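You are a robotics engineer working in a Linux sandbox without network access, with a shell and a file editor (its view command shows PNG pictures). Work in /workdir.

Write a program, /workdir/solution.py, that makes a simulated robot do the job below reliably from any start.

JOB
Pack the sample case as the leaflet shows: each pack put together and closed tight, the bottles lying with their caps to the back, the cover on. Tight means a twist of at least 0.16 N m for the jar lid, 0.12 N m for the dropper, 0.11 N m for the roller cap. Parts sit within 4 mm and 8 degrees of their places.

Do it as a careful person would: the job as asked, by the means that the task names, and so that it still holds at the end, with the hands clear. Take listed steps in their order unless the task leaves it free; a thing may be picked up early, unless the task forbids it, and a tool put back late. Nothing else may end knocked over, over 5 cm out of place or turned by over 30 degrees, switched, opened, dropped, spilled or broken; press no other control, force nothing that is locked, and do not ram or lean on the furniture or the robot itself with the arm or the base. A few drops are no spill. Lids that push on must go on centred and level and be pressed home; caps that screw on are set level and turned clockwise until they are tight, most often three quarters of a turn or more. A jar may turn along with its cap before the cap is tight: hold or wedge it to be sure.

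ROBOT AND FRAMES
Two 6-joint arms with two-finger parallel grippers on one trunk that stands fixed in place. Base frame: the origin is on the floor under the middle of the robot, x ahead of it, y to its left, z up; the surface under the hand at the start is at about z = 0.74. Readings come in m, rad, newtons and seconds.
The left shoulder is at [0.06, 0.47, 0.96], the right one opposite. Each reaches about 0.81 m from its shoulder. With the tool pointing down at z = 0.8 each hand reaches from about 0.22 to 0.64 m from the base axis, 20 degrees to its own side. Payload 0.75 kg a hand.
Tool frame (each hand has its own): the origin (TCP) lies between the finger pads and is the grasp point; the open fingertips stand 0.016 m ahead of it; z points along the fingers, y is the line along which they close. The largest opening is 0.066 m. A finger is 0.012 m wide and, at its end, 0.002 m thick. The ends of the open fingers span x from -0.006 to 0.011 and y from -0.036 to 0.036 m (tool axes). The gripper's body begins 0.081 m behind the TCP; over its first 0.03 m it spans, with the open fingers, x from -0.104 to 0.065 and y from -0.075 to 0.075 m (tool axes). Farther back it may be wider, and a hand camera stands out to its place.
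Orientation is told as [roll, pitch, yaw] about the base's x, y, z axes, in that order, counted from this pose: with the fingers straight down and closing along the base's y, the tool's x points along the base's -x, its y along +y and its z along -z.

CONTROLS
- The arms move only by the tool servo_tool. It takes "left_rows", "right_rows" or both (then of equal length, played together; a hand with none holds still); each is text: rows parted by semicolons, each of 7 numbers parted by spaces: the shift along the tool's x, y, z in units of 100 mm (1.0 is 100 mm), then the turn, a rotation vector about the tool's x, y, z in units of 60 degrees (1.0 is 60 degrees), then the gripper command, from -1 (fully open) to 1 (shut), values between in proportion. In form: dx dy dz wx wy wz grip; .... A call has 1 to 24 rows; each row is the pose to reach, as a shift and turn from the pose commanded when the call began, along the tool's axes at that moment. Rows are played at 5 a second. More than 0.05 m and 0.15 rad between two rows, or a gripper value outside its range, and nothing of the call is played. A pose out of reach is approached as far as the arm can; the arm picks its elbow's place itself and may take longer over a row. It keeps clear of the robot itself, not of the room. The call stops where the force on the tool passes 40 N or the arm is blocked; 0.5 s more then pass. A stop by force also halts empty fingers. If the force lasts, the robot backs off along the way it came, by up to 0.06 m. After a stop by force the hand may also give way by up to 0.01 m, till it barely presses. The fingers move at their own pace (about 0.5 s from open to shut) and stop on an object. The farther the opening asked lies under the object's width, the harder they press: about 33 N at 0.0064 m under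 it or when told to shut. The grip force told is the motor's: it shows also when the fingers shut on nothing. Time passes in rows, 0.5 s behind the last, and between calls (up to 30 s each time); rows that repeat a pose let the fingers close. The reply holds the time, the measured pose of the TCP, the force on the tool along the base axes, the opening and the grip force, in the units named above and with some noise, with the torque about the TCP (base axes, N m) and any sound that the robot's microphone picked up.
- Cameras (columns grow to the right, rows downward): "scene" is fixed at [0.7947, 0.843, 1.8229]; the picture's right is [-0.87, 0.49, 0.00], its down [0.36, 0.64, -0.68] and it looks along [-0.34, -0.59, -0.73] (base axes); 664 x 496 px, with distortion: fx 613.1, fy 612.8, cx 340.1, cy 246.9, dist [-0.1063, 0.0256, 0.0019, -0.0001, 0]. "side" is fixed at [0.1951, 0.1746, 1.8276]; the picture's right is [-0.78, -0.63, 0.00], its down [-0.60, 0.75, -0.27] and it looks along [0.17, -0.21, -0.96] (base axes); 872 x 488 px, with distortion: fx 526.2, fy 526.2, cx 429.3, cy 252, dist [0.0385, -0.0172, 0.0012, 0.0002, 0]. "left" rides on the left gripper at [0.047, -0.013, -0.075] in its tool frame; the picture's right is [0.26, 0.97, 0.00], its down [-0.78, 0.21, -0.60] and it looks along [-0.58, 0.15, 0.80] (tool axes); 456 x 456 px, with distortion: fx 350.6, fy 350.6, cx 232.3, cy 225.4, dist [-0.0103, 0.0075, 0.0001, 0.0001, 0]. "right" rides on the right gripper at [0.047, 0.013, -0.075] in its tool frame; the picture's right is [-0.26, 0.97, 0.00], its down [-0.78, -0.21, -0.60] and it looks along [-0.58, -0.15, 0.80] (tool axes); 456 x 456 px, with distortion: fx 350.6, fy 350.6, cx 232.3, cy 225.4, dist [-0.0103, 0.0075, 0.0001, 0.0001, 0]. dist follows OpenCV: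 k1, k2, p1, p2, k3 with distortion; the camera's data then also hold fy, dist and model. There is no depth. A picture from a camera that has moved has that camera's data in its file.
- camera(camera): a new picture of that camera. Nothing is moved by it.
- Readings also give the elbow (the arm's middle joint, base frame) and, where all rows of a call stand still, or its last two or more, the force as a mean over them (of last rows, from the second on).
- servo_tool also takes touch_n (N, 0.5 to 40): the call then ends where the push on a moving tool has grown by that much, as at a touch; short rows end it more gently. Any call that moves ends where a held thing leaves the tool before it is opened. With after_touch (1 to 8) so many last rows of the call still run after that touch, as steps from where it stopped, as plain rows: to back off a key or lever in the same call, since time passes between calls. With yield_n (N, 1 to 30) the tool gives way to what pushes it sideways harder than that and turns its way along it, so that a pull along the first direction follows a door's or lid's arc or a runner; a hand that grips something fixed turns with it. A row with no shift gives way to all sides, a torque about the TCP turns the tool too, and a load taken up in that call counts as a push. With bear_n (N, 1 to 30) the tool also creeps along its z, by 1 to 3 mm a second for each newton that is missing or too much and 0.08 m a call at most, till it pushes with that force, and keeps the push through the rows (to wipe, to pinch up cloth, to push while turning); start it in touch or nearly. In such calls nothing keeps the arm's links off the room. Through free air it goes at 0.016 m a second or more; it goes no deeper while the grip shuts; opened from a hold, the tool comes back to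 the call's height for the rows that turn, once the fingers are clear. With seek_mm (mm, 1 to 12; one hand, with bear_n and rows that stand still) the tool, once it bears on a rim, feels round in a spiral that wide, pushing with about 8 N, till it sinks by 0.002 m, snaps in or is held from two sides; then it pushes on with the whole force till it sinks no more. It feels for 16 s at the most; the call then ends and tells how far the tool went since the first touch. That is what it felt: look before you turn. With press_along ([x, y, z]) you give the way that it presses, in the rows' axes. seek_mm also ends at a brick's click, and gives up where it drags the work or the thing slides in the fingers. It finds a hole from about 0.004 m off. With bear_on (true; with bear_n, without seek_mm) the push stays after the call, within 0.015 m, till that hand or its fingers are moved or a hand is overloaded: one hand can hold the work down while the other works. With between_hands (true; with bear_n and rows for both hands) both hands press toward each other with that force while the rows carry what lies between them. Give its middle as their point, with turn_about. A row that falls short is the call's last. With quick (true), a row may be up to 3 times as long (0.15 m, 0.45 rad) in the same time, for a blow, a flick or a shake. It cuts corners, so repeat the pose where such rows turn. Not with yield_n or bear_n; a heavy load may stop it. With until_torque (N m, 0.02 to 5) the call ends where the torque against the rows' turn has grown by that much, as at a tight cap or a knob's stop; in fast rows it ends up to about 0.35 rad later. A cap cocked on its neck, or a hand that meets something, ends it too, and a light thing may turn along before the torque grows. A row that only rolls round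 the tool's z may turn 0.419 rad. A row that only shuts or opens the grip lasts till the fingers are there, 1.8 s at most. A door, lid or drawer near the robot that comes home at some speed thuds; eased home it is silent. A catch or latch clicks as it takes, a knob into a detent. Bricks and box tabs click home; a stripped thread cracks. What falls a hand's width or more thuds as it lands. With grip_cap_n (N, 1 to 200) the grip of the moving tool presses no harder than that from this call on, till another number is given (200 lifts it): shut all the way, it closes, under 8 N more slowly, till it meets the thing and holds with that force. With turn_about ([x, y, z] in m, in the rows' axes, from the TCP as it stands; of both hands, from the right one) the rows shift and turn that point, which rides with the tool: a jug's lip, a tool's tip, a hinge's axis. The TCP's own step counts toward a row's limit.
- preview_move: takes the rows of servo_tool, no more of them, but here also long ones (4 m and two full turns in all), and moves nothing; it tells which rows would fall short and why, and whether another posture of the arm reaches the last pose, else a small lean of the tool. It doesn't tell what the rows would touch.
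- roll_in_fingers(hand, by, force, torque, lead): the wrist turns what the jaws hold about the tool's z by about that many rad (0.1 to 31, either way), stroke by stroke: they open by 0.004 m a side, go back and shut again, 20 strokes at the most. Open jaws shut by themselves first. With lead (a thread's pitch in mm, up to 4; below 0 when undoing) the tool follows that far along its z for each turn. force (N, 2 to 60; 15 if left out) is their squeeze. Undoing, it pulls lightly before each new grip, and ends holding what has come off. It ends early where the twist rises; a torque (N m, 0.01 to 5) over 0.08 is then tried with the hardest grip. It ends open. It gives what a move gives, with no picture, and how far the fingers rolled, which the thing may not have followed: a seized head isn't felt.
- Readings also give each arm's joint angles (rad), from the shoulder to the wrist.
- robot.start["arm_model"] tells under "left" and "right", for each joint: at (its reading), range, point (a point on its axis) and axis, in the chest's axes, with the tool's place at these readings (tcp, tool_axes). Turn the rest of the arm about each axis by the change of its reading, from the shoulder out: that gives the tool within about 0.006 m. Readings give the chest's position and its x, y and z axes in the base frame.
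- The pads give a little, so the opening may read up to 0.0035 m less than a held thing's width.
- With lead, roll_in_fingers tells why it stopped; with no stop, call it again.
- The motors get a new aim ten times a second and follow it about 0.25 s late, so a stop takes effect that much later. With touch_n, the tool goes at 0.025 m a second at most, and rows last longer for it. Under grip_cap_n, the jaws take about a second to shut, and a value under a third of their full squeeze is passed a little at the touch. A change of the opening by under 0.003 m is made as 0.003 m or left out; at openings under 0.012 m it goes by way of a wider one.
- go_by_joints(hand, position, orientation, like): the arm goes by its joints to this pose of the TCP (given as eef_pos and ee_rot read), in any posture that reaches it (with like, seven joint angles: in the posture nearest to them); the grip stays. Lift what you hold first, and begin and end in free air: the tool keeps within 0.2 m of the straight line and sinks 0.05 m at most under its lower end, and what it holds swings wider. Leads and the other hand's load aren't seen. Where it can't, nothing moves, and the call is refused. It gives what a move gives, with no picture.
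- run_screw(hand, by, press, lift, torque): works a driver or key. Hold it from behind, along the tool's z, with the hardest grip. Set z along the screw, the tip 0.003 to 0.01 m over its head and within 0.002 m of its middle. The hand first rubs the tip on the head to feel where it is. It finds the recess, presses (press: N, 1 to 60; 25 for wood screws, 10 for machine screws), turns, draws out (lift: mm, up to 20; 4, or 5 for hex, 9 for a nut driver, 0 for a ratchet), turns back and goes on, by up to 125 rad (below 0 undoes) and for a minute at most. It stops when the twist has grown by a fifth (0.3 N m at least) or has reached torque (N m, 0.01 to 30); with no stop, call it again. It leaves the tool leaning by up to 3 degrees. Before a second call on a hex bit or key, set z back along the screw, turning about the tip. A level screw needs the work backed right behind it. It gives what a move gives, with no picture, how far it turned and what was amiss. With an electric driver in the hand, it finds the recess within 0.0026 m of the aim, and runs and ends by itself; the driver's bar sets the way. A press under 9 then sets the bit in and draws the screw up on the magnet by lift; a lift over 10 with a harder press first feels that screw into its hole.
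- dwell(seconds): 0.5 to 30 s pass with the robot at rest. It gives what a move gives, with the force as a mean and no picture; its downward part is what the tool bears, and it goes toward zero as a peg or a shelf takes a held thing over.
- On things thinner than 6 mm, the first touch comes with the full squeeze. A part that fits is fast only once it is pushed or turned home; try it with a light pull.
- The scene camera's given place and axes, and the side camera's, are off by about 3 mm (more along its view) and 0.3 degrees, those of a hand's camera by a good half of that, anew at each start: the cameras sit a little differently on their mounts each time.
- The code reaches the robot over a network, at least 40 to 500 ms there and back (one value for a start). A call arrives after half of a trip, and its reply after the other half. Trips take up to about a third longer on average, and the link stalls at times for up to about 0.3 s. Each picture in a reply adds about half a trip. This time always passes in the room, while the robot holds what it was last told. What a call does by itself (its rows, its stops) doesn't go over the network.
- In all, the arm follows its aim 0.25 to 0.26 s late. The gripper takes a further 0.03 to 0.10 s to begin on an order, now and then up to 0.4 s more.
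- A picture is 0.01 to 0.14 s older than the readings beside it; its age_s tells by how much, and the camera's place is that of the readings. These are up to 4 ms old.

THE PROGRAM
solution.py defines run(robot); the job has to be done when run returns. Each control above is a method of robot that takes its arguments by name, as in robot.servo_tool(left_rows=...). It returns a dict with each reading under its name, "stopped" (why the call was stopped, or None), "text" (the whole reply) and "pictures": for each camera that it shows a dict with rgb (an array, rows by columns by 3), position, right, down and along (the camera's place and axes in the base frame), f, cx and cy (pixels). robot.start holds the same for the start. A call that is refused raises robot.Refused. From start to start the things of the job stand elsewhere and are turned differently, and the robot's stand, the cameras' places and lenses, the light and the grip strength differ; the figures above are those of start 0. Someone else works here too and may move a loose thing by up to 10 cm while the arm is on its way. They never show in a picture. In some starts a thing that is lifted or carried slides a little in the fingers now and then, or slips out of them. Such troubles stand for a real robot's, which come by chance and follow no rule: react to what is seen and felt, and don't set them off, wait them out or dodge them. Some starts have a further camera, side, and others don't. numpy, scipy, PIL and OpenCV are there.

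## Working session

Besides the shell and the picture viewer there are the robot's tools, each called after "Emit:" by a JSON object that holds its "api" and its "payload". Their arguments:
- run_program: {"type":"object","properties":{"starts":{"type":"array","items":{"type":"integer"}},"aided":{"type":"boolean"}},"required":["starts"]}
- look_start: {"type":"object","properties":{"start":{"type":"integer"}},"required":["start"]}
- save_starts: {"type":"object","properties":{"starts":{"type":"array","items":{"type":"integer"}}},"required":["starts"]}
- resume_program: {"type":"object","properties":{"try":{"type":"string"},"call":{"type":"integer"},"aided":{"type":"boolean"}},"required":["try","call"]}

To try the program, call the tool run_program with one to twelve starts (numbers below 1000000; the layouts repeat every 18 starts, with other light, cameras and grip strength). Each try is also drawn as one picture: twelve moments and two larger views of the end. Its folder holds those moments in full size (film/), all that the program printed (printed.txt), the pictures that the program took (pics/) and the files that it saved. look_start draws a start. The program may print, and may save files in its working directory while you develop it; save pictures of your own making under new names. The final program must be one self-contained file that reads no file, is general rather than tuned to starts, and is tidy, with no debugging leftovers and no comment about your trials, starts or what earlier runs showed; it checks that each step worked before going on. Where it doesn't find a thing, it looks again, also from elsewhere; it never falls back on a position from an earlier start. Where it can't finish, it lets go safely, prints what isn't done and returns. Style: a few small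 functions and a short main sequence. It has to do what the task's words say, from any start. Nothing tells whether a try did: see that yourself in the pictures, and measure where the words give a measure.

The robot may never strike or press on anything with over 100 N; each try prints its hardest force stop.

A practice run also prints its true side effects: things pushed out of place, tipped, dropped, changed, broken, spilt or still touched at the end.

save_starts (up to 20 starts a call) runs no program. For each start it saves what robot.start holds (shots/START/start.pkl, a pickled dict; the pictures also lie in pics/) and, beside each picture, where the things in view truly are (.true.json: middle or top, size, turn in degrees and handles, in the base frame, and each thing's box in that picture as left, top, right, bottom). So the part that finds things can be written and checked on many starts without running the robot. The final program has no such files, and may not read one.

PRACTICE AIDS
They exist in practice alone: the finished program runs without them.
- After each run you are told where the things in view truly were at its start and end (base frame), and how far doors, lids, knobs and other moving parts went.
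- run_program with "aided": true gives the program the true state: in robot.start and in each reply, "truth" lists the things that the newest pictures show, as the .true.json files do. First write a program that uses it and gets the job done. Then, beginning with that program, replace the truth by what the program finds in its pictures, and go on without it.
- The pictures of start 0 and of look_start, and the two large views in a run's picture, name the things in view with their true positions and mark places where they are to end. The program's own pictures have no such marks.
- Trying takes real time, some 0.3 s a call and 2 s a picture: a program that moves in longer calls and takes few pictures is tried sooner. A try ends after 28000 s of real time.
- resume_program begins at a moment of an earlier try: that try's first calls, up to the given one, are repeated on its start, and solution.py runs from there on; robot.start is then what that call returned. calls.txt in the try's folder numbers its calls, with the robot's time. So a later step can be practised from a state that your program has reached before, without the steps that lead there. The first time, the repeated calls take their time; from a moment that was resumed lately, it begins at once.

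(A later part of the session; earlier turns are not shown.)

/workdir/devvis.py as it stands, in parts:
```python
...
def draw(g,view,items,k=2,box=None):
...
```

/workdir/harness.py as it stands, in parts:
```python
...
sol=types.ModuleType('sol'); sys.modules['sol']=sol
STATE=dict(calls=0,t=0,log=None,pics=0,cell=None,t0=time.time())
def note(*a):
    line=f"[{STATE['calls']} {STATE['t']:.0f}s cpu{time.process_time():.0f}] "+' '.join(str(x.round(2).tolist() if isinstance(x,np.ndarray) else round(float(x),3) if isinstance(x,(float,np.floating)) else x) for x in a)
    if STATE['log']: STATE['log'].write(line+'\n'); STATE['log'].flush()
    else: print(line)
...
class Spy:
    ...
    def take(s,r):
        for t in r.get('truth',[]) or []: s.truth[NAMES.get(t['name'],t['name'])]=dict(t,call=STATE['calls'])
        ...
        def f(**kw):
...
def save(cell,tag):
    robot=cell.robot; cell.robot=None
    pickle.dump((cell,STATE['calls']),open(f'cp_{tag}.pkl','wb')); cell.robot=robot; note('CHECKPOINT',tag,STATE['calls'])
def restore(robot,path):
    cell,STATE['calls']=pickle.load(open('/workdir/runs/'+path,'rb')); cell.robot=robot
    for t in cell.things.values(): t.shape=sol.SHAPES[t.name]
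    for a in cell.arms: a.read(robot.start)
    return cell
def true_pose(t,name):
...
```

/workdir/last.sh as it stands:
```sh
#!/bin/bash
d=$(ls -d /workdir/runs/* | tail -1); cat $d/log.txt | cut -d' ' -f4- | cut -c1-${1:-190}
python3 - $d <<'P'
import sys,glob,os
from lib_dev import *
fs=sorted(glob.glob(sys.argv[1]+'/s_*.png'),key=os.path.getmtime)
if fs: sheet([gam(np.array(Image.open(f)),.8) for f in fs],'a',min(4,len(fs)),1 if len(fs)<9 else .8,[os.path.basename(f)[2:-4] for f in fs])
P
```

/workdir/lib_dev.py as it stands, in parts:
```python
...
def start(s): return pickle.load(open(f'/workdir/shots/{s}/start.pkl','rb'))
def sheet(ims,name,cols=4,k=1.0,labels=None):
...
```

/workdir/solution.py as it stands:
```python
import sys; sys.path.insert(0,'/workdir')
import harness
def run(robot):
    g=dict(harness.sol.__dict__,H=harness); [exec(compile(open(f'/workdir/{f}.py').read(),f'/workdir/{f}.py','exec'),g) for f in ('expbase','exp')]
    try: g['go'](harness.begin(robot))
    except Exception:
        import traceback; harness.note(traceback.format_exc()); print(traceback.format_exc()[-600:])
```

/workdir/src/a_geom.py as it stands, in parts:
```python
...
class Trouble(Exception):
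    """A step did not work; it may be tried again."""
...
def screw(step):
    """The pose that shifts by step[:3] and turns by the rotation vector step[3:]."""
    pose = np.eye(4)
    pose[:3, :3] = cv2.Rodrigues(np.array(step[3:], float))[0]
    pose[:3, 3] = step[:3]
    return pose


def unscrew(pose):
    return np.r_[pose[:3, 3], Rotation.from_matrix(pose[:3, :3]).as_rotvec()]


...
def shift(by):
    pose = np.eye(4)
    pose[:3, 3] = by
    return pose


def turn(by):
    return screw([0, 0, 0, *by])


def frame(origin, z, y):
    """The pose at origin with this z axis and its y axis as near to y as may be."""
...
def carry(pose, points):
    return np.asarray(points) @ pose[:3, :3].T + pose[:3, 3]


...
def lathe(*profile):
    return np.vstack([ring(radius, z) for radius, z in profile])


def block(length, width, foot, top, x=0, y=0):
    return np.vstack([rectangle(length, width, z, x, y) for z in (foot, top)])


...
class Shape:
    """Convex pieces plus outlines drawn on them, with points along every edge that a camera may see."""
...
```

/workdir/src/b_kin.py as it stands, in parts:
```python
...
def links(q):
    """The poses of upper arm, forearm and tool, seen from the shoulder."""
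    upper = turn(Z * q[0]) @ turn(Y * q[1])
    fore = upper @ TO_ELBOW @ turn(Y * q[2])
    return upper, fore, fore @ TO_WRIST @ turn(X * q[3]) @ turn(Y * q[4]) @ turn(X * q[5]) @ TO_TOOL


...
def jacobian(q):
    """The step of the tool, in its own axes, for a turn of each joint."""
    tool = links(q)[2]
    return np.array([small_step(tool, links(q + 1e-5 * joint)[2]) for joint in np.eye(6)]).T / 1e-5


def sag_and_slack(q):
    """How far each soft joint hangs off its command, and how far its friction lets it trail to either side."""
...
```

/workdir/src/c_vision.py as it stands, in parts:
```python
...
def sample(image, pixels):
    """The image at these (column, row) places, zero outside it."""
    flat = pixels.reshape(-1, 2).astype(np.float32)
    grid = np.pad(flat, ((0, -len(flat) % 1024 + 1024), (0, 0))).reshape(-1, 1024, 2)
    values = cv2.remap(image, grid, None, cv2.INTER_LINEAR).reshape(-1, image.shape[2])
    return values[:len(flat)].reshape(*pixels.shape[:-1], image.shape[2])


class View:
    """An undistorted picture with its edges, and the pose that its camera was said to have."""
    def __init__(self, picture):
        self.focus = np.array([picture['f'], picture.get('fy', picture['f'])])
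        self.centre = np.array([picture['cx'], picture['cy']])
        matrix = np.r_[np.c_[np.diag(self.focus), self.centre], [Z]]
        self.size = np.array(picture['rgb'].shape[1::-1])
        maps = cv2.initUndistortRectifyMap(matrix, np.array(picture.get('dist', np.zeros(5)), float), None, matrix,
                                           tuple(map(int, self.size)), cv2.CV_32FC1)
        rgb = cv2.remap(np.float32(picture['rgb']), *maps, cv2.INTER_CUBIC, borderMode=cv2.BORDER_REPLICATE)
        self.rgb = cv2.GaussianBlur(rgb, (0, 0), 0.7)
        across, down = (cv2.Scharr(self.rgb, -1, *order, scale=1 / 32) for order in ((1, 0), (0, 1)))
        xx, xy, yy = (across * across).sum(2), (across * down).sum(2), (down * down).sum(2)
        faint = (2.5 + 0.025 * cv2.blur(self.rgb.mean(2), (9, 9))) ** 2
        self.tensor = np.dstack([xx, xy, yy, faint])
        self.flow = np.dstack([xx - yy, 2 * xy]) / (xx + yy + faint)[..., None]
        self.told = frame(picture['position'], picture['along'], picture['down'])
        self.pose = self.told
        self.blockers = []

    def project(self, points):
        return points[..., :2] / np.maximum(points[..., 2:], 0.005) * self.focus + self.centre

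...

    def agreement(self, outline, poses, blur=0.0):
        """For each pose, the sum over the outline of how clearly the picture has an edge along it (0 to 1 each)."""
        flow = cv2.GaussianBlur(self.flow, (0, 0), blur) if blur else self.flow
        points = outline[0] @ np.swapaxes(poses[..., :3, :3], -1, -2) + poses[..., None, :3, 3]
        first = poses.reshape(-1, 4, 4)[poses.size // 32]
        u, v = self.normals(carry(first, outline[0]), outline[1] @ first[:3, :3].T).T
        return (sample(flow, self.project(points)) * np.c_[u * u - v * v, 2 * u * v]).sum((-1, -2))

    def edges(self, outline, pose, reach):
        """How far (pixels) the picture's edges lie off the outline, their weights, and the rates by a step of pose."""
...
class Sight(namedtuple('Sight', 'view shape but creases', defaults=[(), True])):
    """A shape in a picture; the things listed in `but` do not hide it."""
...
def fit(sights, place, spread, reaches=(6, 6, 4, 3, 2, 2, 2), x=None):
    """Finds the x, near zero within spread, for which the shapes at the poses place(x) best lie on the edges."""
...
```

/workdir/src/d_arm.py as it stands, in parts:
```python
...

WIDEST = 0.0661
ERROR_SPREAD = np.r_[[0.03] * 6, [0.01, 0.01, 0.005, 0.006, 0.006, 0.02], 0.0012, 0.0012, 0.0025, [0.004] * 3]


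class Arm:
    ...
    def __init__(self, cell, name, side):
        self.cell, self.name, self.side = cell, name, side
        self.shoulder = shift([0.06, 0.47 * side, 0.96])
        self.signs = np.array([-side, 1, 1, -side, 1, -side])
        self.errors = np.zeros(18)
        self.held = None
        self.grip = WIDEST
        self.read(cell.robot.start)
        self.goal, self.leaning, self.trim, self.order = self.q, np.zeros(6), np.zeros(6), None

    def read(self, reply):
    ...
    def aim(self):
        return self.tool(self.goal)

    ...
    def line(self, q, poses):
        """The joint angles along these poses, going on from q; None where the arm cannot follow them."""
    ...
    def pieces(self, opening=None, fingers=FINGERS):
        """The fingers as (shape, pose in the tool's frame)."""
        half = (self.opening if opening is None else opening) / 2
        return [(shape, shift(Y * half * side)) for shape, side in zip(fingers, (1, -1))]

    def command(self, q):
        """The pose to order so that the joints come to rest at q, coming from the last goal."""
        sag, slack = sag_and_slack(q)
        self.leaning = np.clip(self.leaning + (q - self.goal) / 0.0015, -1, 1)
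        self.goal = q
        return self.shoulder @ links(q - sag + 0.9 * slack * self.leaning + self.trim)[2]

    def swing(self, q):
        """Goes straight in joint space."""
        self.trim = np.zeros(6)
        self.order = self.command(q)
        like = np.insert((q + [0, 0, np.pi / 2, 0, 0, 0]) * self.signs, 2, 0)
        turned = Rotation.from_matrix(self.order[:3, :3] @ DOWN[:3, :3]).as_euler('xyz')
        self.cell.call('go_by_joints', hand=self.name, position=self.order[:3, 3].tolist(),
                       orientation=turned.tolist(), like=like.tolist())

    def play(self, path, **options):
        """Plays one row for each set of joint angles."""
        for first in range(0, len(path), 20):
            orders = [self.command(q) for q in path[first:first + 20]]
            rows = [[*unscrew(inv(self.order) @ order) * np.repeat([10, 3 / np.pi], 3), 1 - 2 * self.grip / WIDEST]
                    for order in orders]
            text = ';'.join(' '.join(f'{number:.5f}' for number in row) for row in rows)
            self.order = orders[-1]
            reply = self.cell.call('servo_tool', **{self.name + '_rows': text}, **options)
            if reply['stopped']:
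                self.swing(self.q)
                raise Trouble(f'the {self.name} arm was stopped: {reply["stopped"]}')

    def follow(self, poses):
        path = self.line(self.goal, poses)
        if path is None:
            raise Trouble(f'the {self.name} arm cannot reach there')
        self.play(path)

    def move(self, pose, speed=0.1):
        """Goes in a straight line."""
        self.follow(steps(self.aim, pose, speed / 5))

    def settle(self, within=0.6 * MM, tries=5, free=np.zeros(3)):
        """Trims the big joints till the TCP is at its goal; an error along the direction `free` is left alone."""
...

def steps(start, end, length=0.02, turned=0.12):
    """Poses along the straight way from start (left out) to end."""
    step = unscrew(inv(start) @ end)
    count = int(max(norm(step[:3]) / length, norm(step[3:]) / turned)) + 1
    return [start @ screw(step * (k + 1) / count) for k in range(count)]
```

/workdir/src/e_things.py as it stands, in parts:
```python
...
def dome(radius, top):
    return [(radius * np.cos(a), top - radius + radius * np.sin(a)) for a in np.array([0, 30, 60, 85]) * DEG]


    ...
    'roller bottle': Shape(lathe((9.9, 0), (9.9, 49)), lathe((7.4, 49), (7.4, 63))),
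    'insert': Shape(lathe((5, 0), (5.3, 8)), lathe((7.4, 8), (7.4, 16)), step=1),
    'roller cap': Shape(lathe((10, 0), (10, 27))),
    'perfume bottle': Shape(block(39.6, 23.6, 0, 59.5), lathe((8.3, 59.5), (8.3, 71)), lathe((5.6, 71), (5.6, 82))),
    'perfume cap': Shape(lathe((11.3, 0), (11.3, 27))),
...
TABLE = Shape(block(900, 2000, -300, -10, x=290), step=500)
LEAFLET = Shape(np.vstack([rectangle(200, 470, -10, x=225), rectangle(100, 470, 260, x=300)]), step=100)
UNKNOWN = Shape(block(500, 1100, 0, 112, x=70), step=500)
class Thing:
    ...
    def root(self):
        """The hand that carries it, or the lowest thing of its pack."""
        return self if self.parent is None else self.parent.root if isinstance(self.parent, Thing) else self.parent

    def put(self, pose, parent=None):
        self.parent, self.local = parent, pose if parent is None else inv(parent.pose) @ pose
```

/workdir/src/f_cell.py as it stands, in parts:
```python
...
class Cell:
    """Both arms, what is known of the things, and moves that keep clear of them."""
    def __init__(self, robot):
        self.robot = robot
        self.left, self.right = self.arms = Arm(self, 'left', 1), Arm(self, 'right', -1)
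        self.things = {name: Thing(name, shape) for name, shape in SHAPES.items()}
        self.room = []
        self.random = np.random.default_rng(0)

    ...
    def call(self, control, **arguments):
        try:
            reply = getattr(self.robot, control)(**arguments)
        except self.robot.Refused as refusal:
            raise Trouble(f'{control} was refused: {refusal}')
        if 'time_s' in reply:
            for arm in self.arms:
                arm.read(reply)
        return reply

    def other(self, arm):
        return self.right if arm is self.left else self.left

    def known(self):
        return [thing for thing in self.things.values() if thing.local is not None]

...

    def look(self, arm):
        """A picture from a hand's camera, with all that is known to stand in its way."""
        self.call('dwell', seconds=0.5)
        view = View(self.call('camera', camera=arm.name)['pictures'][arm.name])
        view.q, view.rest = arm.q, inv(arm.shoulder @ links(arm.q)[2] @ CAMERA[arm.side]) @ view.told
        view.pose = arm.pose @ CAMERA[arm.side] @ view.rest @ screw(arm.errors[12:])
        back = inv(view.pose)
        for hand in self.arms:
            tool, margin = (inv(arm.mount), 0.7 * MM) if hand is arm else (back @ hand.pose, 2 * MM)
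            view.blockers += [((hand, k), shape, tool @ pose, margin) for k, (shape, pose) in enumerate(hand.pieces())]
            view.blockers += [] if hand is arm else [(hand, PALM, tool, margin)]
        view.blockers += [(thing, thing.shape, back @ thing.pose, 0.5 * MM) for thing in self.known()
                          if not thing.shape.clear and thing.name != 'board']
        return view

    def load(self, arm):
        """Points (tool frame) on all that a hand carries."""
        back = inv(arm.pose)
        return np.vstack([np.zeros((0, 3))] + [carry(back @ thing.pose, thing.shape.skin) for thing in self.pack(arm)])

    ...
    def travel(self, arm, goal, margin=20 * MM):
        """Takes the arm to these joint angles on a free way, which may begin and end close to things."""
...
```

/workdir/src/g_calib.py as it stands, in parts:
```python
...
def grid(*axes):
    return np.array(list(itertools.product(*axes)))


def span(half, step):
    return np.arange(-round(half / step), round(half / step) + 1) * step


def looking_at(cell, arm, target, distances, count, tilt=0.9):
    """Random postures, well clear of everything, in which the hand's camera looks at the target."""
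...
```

```bash
cd /workdir
python3 - <<'P'
import re
p='/workdir/src/d_arm.py'; s=open(p).read()
a=s.index("    def command(self, q):"); b=s.index("def steps(")
s=s[:a]+'''    def command(self, q):
        """The pose to order so that the joints come to rest at q and press with the force `push`."""
        sag, slack = sag_and_slack(q)
        self.leaning = np.clip(self.leaning + (q + self.trim - self.target) / 0.0015, -1, 1)
        self.goal, self.target = q, q + self.trim
        bend = self.push @ self.aim[:3, :3] @ jacobian(q)[:3] / STIFFNESS if self.push.any() else 0
        return self.shoulder @ links(self.target - sag + 0.9 * slack * self.leaning + bend)[2]

    def swing(self, q):
        """Goes straight in joint space."""
        self.trim = np.zeros(6)
        self.order = self.command(q)
        like = np.insert((q + [0, 0, np.pi / 2, 0, 0, 0]) * self.signs, 2, 0)
        turned = Rotation.from_matrix(self.order[:3, :3] @ DOWN[:3, :3]).as_euler('xyz')
        self.cell.call('go_by_joints', hand=self.name, position=self.order[:3, 3].tolist(),
                       orientation=turned.tolist(), like=like.tolist())

    def play(self, path, **options):
        """Plays one row for each set of joint angles."""
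        for first in range(0, len(path), 20):
            orders = [self.command(q) for q in path[first:first + 20]]
            rows = [[*unscrew(inv(self.order) @ order) * np.repeat([10, 3 / np.pi], 3), 1 - 2 * self.grip / WIDEST]
                    for order in orders]
            text = ';'.join(' '.join(f'{number:.5f}' for number in row) for row in rows)
            self.order = orders[-1]
            reply = self.cell.call('servo_tool', **{self.name + '_rows': text}, **options)
            if reply['stopped']:
                self.forget()
                raise Trouble(f'the {self.name} arm was stopped: {reply["stopped"]}')

    def forget(self):
        """Takes the measured pose for the commanded one, as the robot does after a stop."""
        self.goal = self.target = self.q
        self.leaning, self.trim, self.push = np.zeros(6), np.zeros(6), np.zeros(3)
        self.order = self.shoulder @ links(self.q)[2]

    def follow(self, poses):
        path = self.line(self.goal, poses)
        if path is None:
            raise Trouble(f'the {self.name} arm cannot reach there')
        self.play(path)

    def move(self, pose, speed=0.1):
        """Goes in a straight line."""
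        self.follow(steps(self.aim, pose, speed / 5))

    @property
    def lag(self):
        return self.aim[:3, 3] - self.pose[:3, 3]

    def correct(self, free=np.zeros(3)):
        """Trims the big joints so that the next move makes up the lag, except along the direction `free`."""
        rates = self.aim[:3, :3] @ jacobian(self.goal)[:3, :3]
        lag = self.lag - free * (self.lag @ free)
        self.trim[:3] += np.linalg.solve(rates.T @ rates + 0.002 * np.eye(3), rates.T @ lag)

    def settle(self, within=0.7 * MM, free=np.zeros(3)):
        for _ in range(4):
            if norm(self.lag - free * (self.lag @ free)) > within:
                self.correct(free)
                self.play([self.goal])

    def press(self, force):
        self.push = np.array(force, float)
        self.play([self.goal] * 2)

    def set_grip(self, opening):
        self.grip = float(np.clip(opening, 0, WIDEST))
        self.play([self.goal] * 2)


'''+s[b:]
s=s.replace('''        self.held = None
''','').replace("        self.goal, self.leaning, self.trim, self.order = self.q, np.zeros(6), np.zeros(6), None\n","        self.forget()\n")
s=s.replace("WIDEST = 0.0661\n","WIDEST = 0.0661\nSTIFFNESS = np.array([250, 265, 400, 60, 100, 12.0])\n")
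open(p,'w').write(s)

p='/workdir/src/f_cell.py'; s=open(p).read()
a=s.index("    def look(self, arm):"); b=s.index("    def load(self, arm):")
s=s[:a]+'''    def look(self, arm=None):
        """A picture from a hand's camera, or else from the scene camera."""
        self.call('dwell', seconds=0.5)
        name = arm.name if arm else 'scene'
        view = View(self.call('camera', camera=name)['pictures'][name])
        view.arm, view.hands = arm, {hand: (hand.pose, hand.opening) for hand in self.arms}
        if arm:
            view.q, view.rest = arm.q, inv(arm.shoulder @ links(arm.q)[2] @ CAMERA[arm.side]) @ view.told
            view.pose = arm.pose @ CAMERA[arm.side] @ view.rest @ screw(arm.errors[12:])
        self.furnish(view)
        return view

    def furnish(self, view):
        """Tells a view all that is known to stand in its way."""
        view.blockers = [(thing, thing.shape, thing.seen(view), 0.5 * MM) for thing in self.known()
                         if not thing.shape.clear and thing.name != 'board']
        for hand, (pose, opening) in view.hands.items():
            tool, margin = (inv(hand.mount), 0.7 * MM) if hand is view.arm else (inv(view.pose) @ pose, 2 * MM)
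            view.blockers += [((hand, k), shape, tool @ at, margin) for k, (shape, at) in enumerate(hand.pieces(opening))]
            view.blockers += [] if hand is view.arm else [(hand, PALM, tool, margin)]

'''+s[b:]
s=s.replace('''        if 'time_s' in reply:
''','''        if 'time_s' in reply:
            self.heard += ''.join(line for line in reply['text'].splitlines() if line.startswith('heard'))
''').replace("        self.room = []\n","        self.room, self.heard = [], ''\n")
open(p,'w').write(s)

p='/workdir/src/e_things.py'; s=open(p).read()
s=s.replace("block(39.6, 23.6, 0, 59.5)","block(23.6, 39.6, 0, 59.5)")
s=s.replace("lathe((7.4, 8), (7.4, 16)), step=1)","lathe((7.4, 8), (7.4, 16)), lathe(*dome(4.5, 20)), step=1)")
s+='''
    def seen(self, view):
        """Its pose in the camera's frame when the picture was taken."""
        moved = view.hands[self.root][0] @ inv(self.root.pose) if self.root in view.hands else np.eye(4)
        return inv(view.pose) @ moved @ self.pose

    @property
    def middle(self):
        return carry(self.pose, self.shape.middle)

    def bears(self, other):
        return other is self or isinstance(other.parent, Thing) and self.bears(other.parent)
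'''
open(p,'w').write(s)

open('/workdir/src/h_measure.py','w').write('''

# ---------------------------------------------------------------- measuring things that are about where they should be

class Freedom:
    """How far a thing, with all that is on it, may be off: three shifts (mm) and three turns (degrees) in given axes."""

    def __init__(self, cell, thing, shifts, turns, axes=np.eye(4)):
        self.thing, self.spread = thing, np.r_[np.multiply(shifts, MM), np.multiply(turns, DEG)]
        self.parts = [(part, inv(thing.pose) @ part.pose) for part in cell.known() if thing.bears(part)]
        self.pivot = inv(thing.pose) @ frame(thing.middle, axes[:3, 2], axes[:3, 1])

    def move(self, step):
        return self.pivot @ screw(step) @ inv(self.pivot)

    def sights(self, view):
        return [(Sight(view, part.shape, [part]), self.thing.seen(view), local) for part, local in self.parts]

    def search(self, views, fine=MM):
        """The step, on a grid over the whole spread, with most of the outline on edges."""
        sizes = np.repeat([fine, 1.5 * fine / self.thing.shape.radius], 3)
        axes = [span(2.5 * spread, size) if spread > size else [0] for spread, size in zip(self.spread, sizes)]
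        shifts, scored = grid(*axes[:3]), []
        for turned in grid(*axes[3:]):
            score = -0.5 * ((shifts / self.spread[:3]) ** 2).sum(1) - 0.5 * ((turned / self.spread[3:]) ** 2).sum()
            for sight, seen, local in (row for view in views for row in self.sights(view)):
                poses = np.repeat([seen @ self.move([0, 0, 0, *turned]) @ local], len(shifts), 0)
                outline = sight.outline(poses[0])
                poses[:, :3, 3] += shifts @ (seen @ self.pivot)[:3, :3].T
                score += sight.view.agreement(outline, poses, 1.2)
            scored.append((score.max(), *shifts[score.argmax()], *turned))
        return np.array(max(scored)[1:])


def adjust(cell, views, *freedoms, wobble=0.0, search=True):
    """Moves things to where the pictures show them; the cameras after the first may be off by wobble (mm).

    Gives, for each thing, the share of its outline that lies on edges.
    """
    for view in views:
        cell.furnish(view)
    rows = [(i, len(freedoms) + k, *row) for i, freedom in enumerate(freedoms)
            for k, view in enumerate(views) for row in freedom.sights(view)]

    def place(x):
        x = x.reshape(-1, 6)
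        moves = [freedom.move(step) for freedom, step in zip(freedoms, x)] + [screw(step) for step in x[len(freedoms):]]
        return [moves[k] @ seen @ moves[i] @ local for i, k, _, seen, local in rows]

    spread = [freedom.spread for freedom in freedoms] + [np.repeat([wobble * MM * (k > 0), 0], 3) for k in range(len(views))]
    first = [freedom.search(views[:1] if wobble else views) if search else np.zeros(6) for freedom in freedoms]
    found = fit([row[2] for row in rows], place, np.ravel(spread), (4, 4, 3, 2, 2, 2), np.r_[np.ravel(first), [0] * 6 * len(views)])
    for freedom, step in zip(freedoms, found.x.reshape(-1, 6)):
        freedom.thing.local = freedom.thing.local @ freedom.move(step)
    owners = np.array([row[0] for row in rows])
    shares = [found.match[owners == i].sum() / max(found.count[owners == i].sum(), 20) for i in range(len(freedoms))]
    note('  adjust', *[(f.thing.name, (x * [1e3, 1e3, 1e3, 57, 57, 57]).round(1).tolist(), round(float(s), 2)) for f, x, s in zip(freedoms, found.x.reshape(-1, 6), shares)], found.count)
    return shares


def resting(cell, thing, doubt=2.0):
    return Freedom(cell, thing, [doubt, doubt, 1], [0.5, 0.5, 2 * doubt])


def in_hand(cell, thing, doubt=1.5):
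    return Freedom(cell, thing, [doubt, 0.3, doubt], [1, 3 * doubt, 1], thing.root.pose)
''')
p='/workdir/src/c_vision.py'; s=open(p).read()
s=s.replace('''        flow = cv2.GaussianBlur(self.flow, (0, 0), blur) if blur else self.flow
''','''        if blur not in self.flows:
            self.flows[blur] = cv2.GaussianBlur(self.flows[0], (0, 0), blur)
''').replace("sample(flow, self","sample(self.flows[blur], self").replace("self.flow = np.dstack([xx - yy, 2 * xy]) / (xx + yy + faint)[..., None]","self.flows = {0: np.dstack([xx - yy, 2 * xy]) / (xx + yy + faint)[..., None]}").replace("def agreement(self, outline, poses, blur=0.0)","def agreement(self, outline, poses, blur)")
open(p,'w').write(s)

p='/workdir/harness.py'; s=open(p).read()
s=s.replace("    for a in cell.arms: a.read(robot.start)\n","""    cell.heard=''
    for a in cell.arms:
        a.read(robot.start)
        if not hasattr(a,'push'): a.push=np.zeros(3); a.target=a.goal+a.trim
""")
s+='''
import copyreg
def _shape(key): return SH[key]
SH=dict(sol.SHAPES,TABLE=sol.TABLE,LEAFLET=sol.LEAFLET,UNKNOWN=sol.UNKNOWN); KEY={id(v):k for k,v in SH.items()}
copyreg.pickle(sol.Shape,lambda s:(_shape,(KEY[id(s)],)) if id(s) in KEY else (object.__new__,(sol.Shape,),s.__dict__))
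copyreg.pickle(sol.View,lambda v:(type(None),()))
_look=sol.Cell.look
def look(cell,arm=None):
    v=_look(cell,arm); robot=cell.robot
    if isinstance(robot,Spy):
        os.makedirs('looks',exist_ok=True); cell.robot=None; v.tag=f"{STATE['calls']:04d}"
        pickle.dump((cell,arm,robot.picture,robot.truth),open(f"looks/{v.tag}.pkl",'wb')); cell.robot=robot
    return v
sol.Cell.look=look
class Fake:
    Refused=KeyError
    def __init__(s,p): s.p=p
    def dwell(s,**k): return {}
    def camera(s,camera): return {'pictures':{camera:s.p}}
def replay(path):
    cell,arm,p,truth=pickle.load(open(path,'rb')); cell.robot=Fake(p); v=_look(cell,arm); v.truth=truth; v.tag=os.path.basename(path)[:-4]; return cell,v
def overlay(cell,v,things,k=2,half=None,at=None):
    from devvis import draw
    cell.furnish(v); p=v.project(sol.carry(things[0].seen(v),things[0].shape.middle) if at is None else at)
    return draw(sol.__dict__,v,[(t.shape,t.seen(v),[t]) for t in things],k,None if half is None else (*p,half))
def show(cell,v,things,tag,k=2,half=110):
    cv2.imwrite(f's_{tag}.png',overlay(cell,v,things,k,half)[...,::-1])
'''
open(p,'w').write(s)
P
sed -i 's/gam(np.array(Image.open(f)),.8)/np.array(Image.open(f))/' last.sh
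cat > exp.py <<'P'
AZ=np.arange(0,360,15)*DEG
def lying(t,name,way=1):
    return shift(t['centre'])@turn(Z*(t['yaw']+(way<0)*180)*DEG)@turn(Y*np.pi/2)@shift(-Z*t['size'][2]/2)
def lookat(cell,a,p,n,d=(.14,.18)):
    vs=[]
    for q in looking_at(cell,a,p,d,n): cell.travel(a,q); vs.append(cell.look(a))
    return vs
def go(robot):
    cell=H.restore(robot,'007_start9/cp_cal.pkl'); a=cell.right
    cell['perfume bottle'].local=cell['perfume bottle'].local@turn(Z*np.pi/2)
    for n in ('insert','roller cap'):
        t=cell[n]; vs=lookat(cell,a,t.middle,3); res=[]
        for yaw in (0,90,180,270):
            t.put(lying(dict(robot.truth[n],yaw=robot.truth[n]['yaw']+yaw),n)); res.append((adjust(cell,vs,resting(cell,t),wobble=.7)[0],yaw,t.local))
        t.local=max(res)[2]; note(n,max(res)[:2],t.middle*1000,robot.truth[n]['centre'])
        for k,v in enumerate(vs): H.show(cell,v,[t],f'{n}{k}',4,55)
    H.save(cell,'b')
P
```

```text
(no output)
```

Emit:
{"api": "resume_program", "payload": {"try": "007_start9", "call": 67, "aided": true}}

```text
start 9: the program ran to its end; ended at 108 s after 15 calls; force stops 0; side effects: none; picture: runs/013_start9/film.png
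truly, at the start (base frame, m): cream jar middle [0.297, 0.413, 0.766], turned -32.0 degrees; inner cup middle [0.513, 0.192, 0.764], turned 48.0 degrees; jar liner middle [0.289, 0.138, 0.754], turned -60.0 degrees; dropper bottle middle [0.392, -0.149, 0.788], turned 37.0 degrees; roller bottle middle [0.264, -0.253, 0.781], turned 116.0 degrees; perfume bottle middle [0.311, -0.074, 0.791], turned 41.0 degrees; powder compact middle [0.287, -0.409, 0.759], turned -12.0 degrees; case cover middle [0.455, 0.382, 0.787], turned 88.0 degrees; jar lid middle [0.297, 0.037, 0.758], turned 128.0 degrees; dropper middle [0.487, -0.18, 0.809], turned -90.0 degrees; roller insert middle [0.516, -0.368, 0.757], turned 38.0 degrees; roller cap middle [0.344, -0.417, 0.76], turned 4.0 degrees; perfume cap middle [0.453, -0.401, 0.763], turned 29.0 degrees; dropper hanger middle [0.487, -0.18, 0.782], turned -90.0 degrees; kitting board middle [0.402, 0.02, 0.745], turned -90.0 degrees; sample case middle [0.447, 0.02, 0.763], turned -90.0 degrees
truly, at the end (base frame, m): cream jar middle [0.297, 0.413, 0.766], turned -32.0 degrees; inner cup middle [0.513, 0.192, 0.764], turned 48.0 degrees; jar liner middle [0.289, 0.138, 0.754], turned -60.0 degrees; dropper bottle middle [0.392, -0.149, 0.788], turned 37.0 degrees; roller bottle middle [0.264, -0.253, 0.781], turned 116.0 degrees; perfume bottle middle [0.311, -0.074, 0.791], turned 41.0 degrees; powder compact middle [0.287, -0.409, 0.759], turned -12.0 degrees; case cover middle [0.455, 0.382, 0.787], turned 88.0 degrees; jar lid middle [0.297, 0.037, 0.758], turned 128.0 degrees; dropper middle [0.487, -0.18, 0.809], turned -90.0 degrees; roller insert middle [0.516, -0.368, 0.757], turned 38.0 degrees; roller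 cap middle [0.344, -0.417, 0.76], turned 4.0 degrees; perfume cap middle [0.453, -0.401, 0.763], turned 29.0 degrees; dropper hanger middle [0.487, -0.18, 0.782], turned -90.0 degrees
ne 98, in travel
    arm.swing(part)
    ~~~~~~~~~^^^^^^
  File "/workdir/src/d_arm.py", line 94, in swing
    self.cell.call('go_by_joints', hand=self.name, position=self.order[:3, 3].tolist(),
    ~~~~~~~~~~~~~~^^^^^^^^^^^^^^^^^^^^^^^^^^^^^^^^^^^^^^^^^^^^^^^^^^^^^^^^^^^^^^^^^^^^^
                   orientation=turned.tolist(), like=like.tolist())
                   ^^^^^^^^^^^^^^^^^^^^^^^^^^^^^^^^^^^^^^^^^^^^^^^^
  File "/workdir/src/f_cell.py", line 22, in call
    raise Trouble(f'{control} was refused: {refusal}')
sol.Trouble: go_by_joints was refused: it found no way there; nothing moved
```

```bash
cd /workdir && ./last.sh 230
```

```text
  adjust ('insert', [4.9, -0.3, 1.0, -0.0, 0.0, 0.9], 0.37) [170, 146, 186]
  adjust ('insert', [3.3, -0.2, -0.6, -0.0, -0.0, -0.3], 0.16) [196, 174, 196]
  adjust ('insert', [0.4, -1.1, 2.0, 0.2, -0.3, 0.5], 0.5) [169, 182, 184]
  adjust ('insert', [0.5, -3.0, -1.9, 0.1, 0.1, 3.1], 0.18) [167, 146, 152]
insert (np.float64(0.5032902049268344), 180) [516.36, -369.08, 758.98] [0.516, -0.368, 0.757]
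Traceback (most recent call last):
"/workdir/src/f_cell.py", line 20, in call
 reply = getattr(self.robot, control)(**arguments)
"/workdir/harness.py", line 24, in f
 r=getattr(s.robot,name)(**kw); s.take(r); STATE['t']=r.get('time_s',STATE['t'])
        ~~~~~~~~~~~~^^
no way there; nothing moved

the above exception, another exception occurred:

call last):
"solution.py", line 5, in run
 try: g['go'](harness.begin(robot))
      ~~~~~~~^^^^^^^^^^^^^^^^^^^^^^
"/workdir/exp.py", line 12, in go
 t=cell[n]; vs=lookat(cell,a,t.middle,3); res=[]
               ~~~~~~^^^^^^^^^^^^^^^^^^^
"/workdir/exp.py", line 6, in lookat
 for q in looking_at(cell,a,p,d,n): cell.travel(a,q); vs.append(cell.look(a))
                                    ~~~~~~~~~~~^^^^^
"/workdir/src/f_cell.py", line 98, in travel
 arm.swing(part)
 ~~~~~~~~~^^^^^^
"/workdir/src/d_arm.py", line 94, in swing
 self.cell.call('go_by_joints', hand=self.name, position=self.order[:3, 3].tolist(),
 ~~~~~~~~~~~~~~^^^^^^^^^^^^^^^^^^^^^^^^^^^^^^^^^^^^^^^^^^^^^^^^^^^^^^^^^^^^^^^^^^^^^
                orientation=turned.tolist(), like=like.tolist())
                ^^^^^^^^^^^^^^^^^^^^^^^^^^^^^^^^^^^^^^^^^^^^^^^^
"/workdir/src/f_cell.py", line 22, in call
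 raise Trouble(f'{control} was refused: {refusal}')
refused: it found no way there; nothing moved
```

View /workdir/view/a.png

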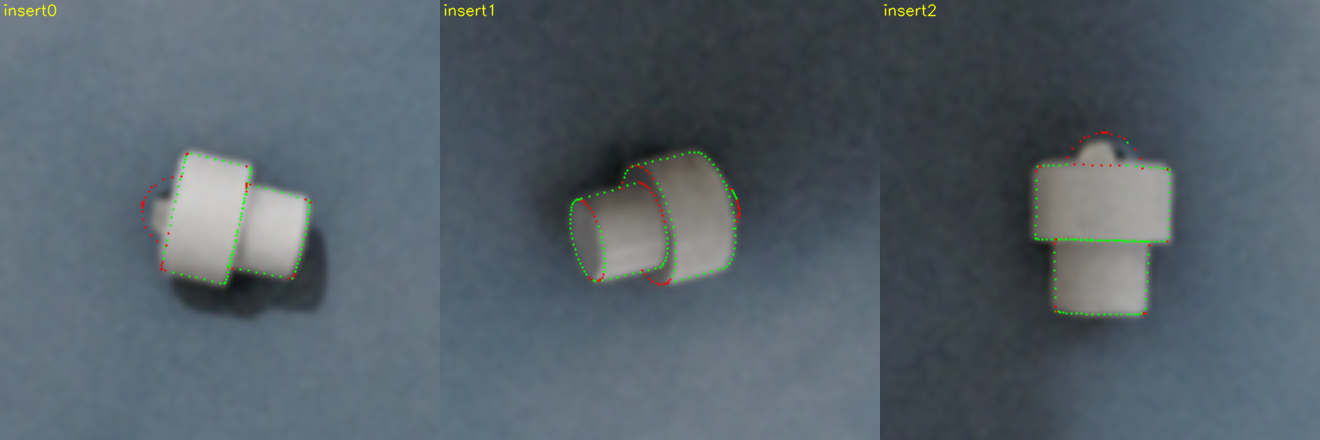

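```bash
cd /workdir && python3 - <<'P'
p='harness.py'; s=open(p).read()
s=s.replace("""            r=getattr(s.robot,name)(**kw); s.take(r)""","""            try: r=getattr(s.robot,name)(**kw)
            except s.Refused as e:
                STATE['calls']-=1; note('  REFUSED',name,str(e),{k:np.round(v,3).tolist() if isinstance(v,list) else v[:60] if isinstance(v,str) else v for k,v in kw.items()},[(s.last[h+'_joint angles'],s.last[h+'_eef_pos']) for h in('left','right') if kw.get('hand',h)==h]); raise
            s.take(r)""")
open(p,'w').write(s)
p='solution.py'; s=open(p).read()
s=s.replace("harness.note(traceback.format_exc()); print(traceback.format_exc()[-600:])","harness.crash()")
open(p,'w').write(s)
open('harness.py','a').write('''
def crash():
    t,e,tb=sys.exc_info(); note('CRASH',t.__name__,e,'|',' < '.join(f'{f.name}:{f.lineno}' for f in traceback.extract_tb(tb)[::-1]))
''')
P
```

```text
(no output)
```

Emit:
{"api": "resume_program", "payload": {"try": "007_start9", "call": 67, "aided": true}}

```text
start 9: the program ran to its end; ended at 108 s after 15 calls; force stops 0; side effects: none; picture: runs/014_start9/film.png
truly, at the start (base frame, m): cream jar middle [0.297, 0.413, 0.766], turned -32.0 degrees; inner cup middle [0.513, 0.192, 0.764], turned 48.0 degrees; jar liner middle [0.289, 0.138, 0.754], turned -60.0 degrees; dropper bottle middle [0.392, -0.149, 0.788], turned 37.0 degrees; roller bottle middle [0.264, -0.253, 0.781], turned 116.0 degrees; perfume bottle middle [0.311, -0.074, 0.791], turned 41.0 degrees; powder compact middle [0.287, -0.409, 0.759], turned -12.0 degrees; case cover middle [0.455, 0.382, 0.787], turned 88.0 degrees; jar lid middle [0.297, 0.037, 0.758], turned 128.0 degrees; dropper middle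 [0.487, -0.18, 0.809], turned -90.0 degrees; roller insert middle [0.516, -0.368, 0.757], turned 38.0 degrees; roller cap middle [0.344, -0.417, 0.76], turned 4.0 degrees; perfume cap middle [0.453, -0.401, 0.763], turned 29.0 degrees; dropper hanger middle [0.487, -0.18, 0.782], turned -90.0 degrees; kitting board middle [0.402, 0.02, 0.745], turned -90.0 degrees; sample case middle [0.447, 0.02, 0.763], turned -90.0 degrees
truly, at the end (base frame, m): cream jar middle [0.297, 0.413, 0.766], turned -32.0 degrees; inner cup middle [0.513, 0.192, 0.764], turned 48.0 degrees; jar liner middle [0.289, 0.138, 0.754], turned -60.0 degrees; dropper bottle middle [0.392, -0.149, 0.788], turned 37.0 degrees; roller bottle middle [0.264, -0.253, 0.781], turned 116.0 degrees; perfume bottle middle [0.311, -0.074, 0.791], turned 41.0 degrees; powder compact middle [0.287, -0.409, 0.759], turned -12.0 degrees; case cover middle [0.455, 0.382, 0.787], turned 88.0 degrees; jar lid middle [0.297, 0.037, 0.758], turned 128.0 degrees; dropper middle [0.487, -0.18, 0.809], turned -90.0 degrees; roller insert middle [0.516, -0.368, 0.757], turned 38.0 degrees; roller cap middle [0.344, -0.417, 0.76], turned 4.0 degrees; perfume cap middle [0.453, -0.401, 0.763], turned 29.0 degrees; dropper hanger middle [0.487, -0.18, 0.782], turned -90.0 degrees
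```

```bash
cd /workdir && ./last.sh 430 | tail -3
```

```text
insert (np.float64(0.49012470553456067), 180) [516.27, -368.91, 758.8] [0.516, -0.368, 0.757]
  REFUSED go_by_joints it found no way there; nothing moved {'hand': 'right', 'position': [0.337, -0.428, 0.806], 'orientation': [-0.332, 0.871, -3.043], 'like': [-0.257, 0.308, 0.0, 2.84, -0.772, -0.922, -2.882]} [([-0.255, 0.209, 0.0, 2.84, -0.773, -0.915, -2.876], [0.3518, -0.4319, 0.8318])]
CRASH Trouble go_by_joints was refused: it found no way there; nothing moved | call:22 < swing:94 < travel:98 < lookat:6 < go:12 < run:5
```

```bash
cd /workdir && cat > t15.py <<'P'
import harness as H
from lib_dev import *
globals().update({k:v for k,v in H.sol.__dict__.items() if not k.startswith('__')})
ims=[]
for s,cam in ((0,'scene'),(0,'side'),(9,'scene')):
    st=start(s); v=View(st['pictures'][cam]); back=inv(v.pose)
    items=[(Shape(block(400,1200,813,833,x=-40),step=8),back)]
    for sd in (1,-1): items+=[(Shape(lathe((95,833),(95,860)),lathe((60,860),(60,1000)),step=8),back@shift([0.06,.47*sd,0]))]
    from devvis import draw
    ims.append(draw(H.sol.__dict__,v,items,1))
sheet(ims[:2],'a',2)
P
python3 t15.py
```

```text
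(no output)
```

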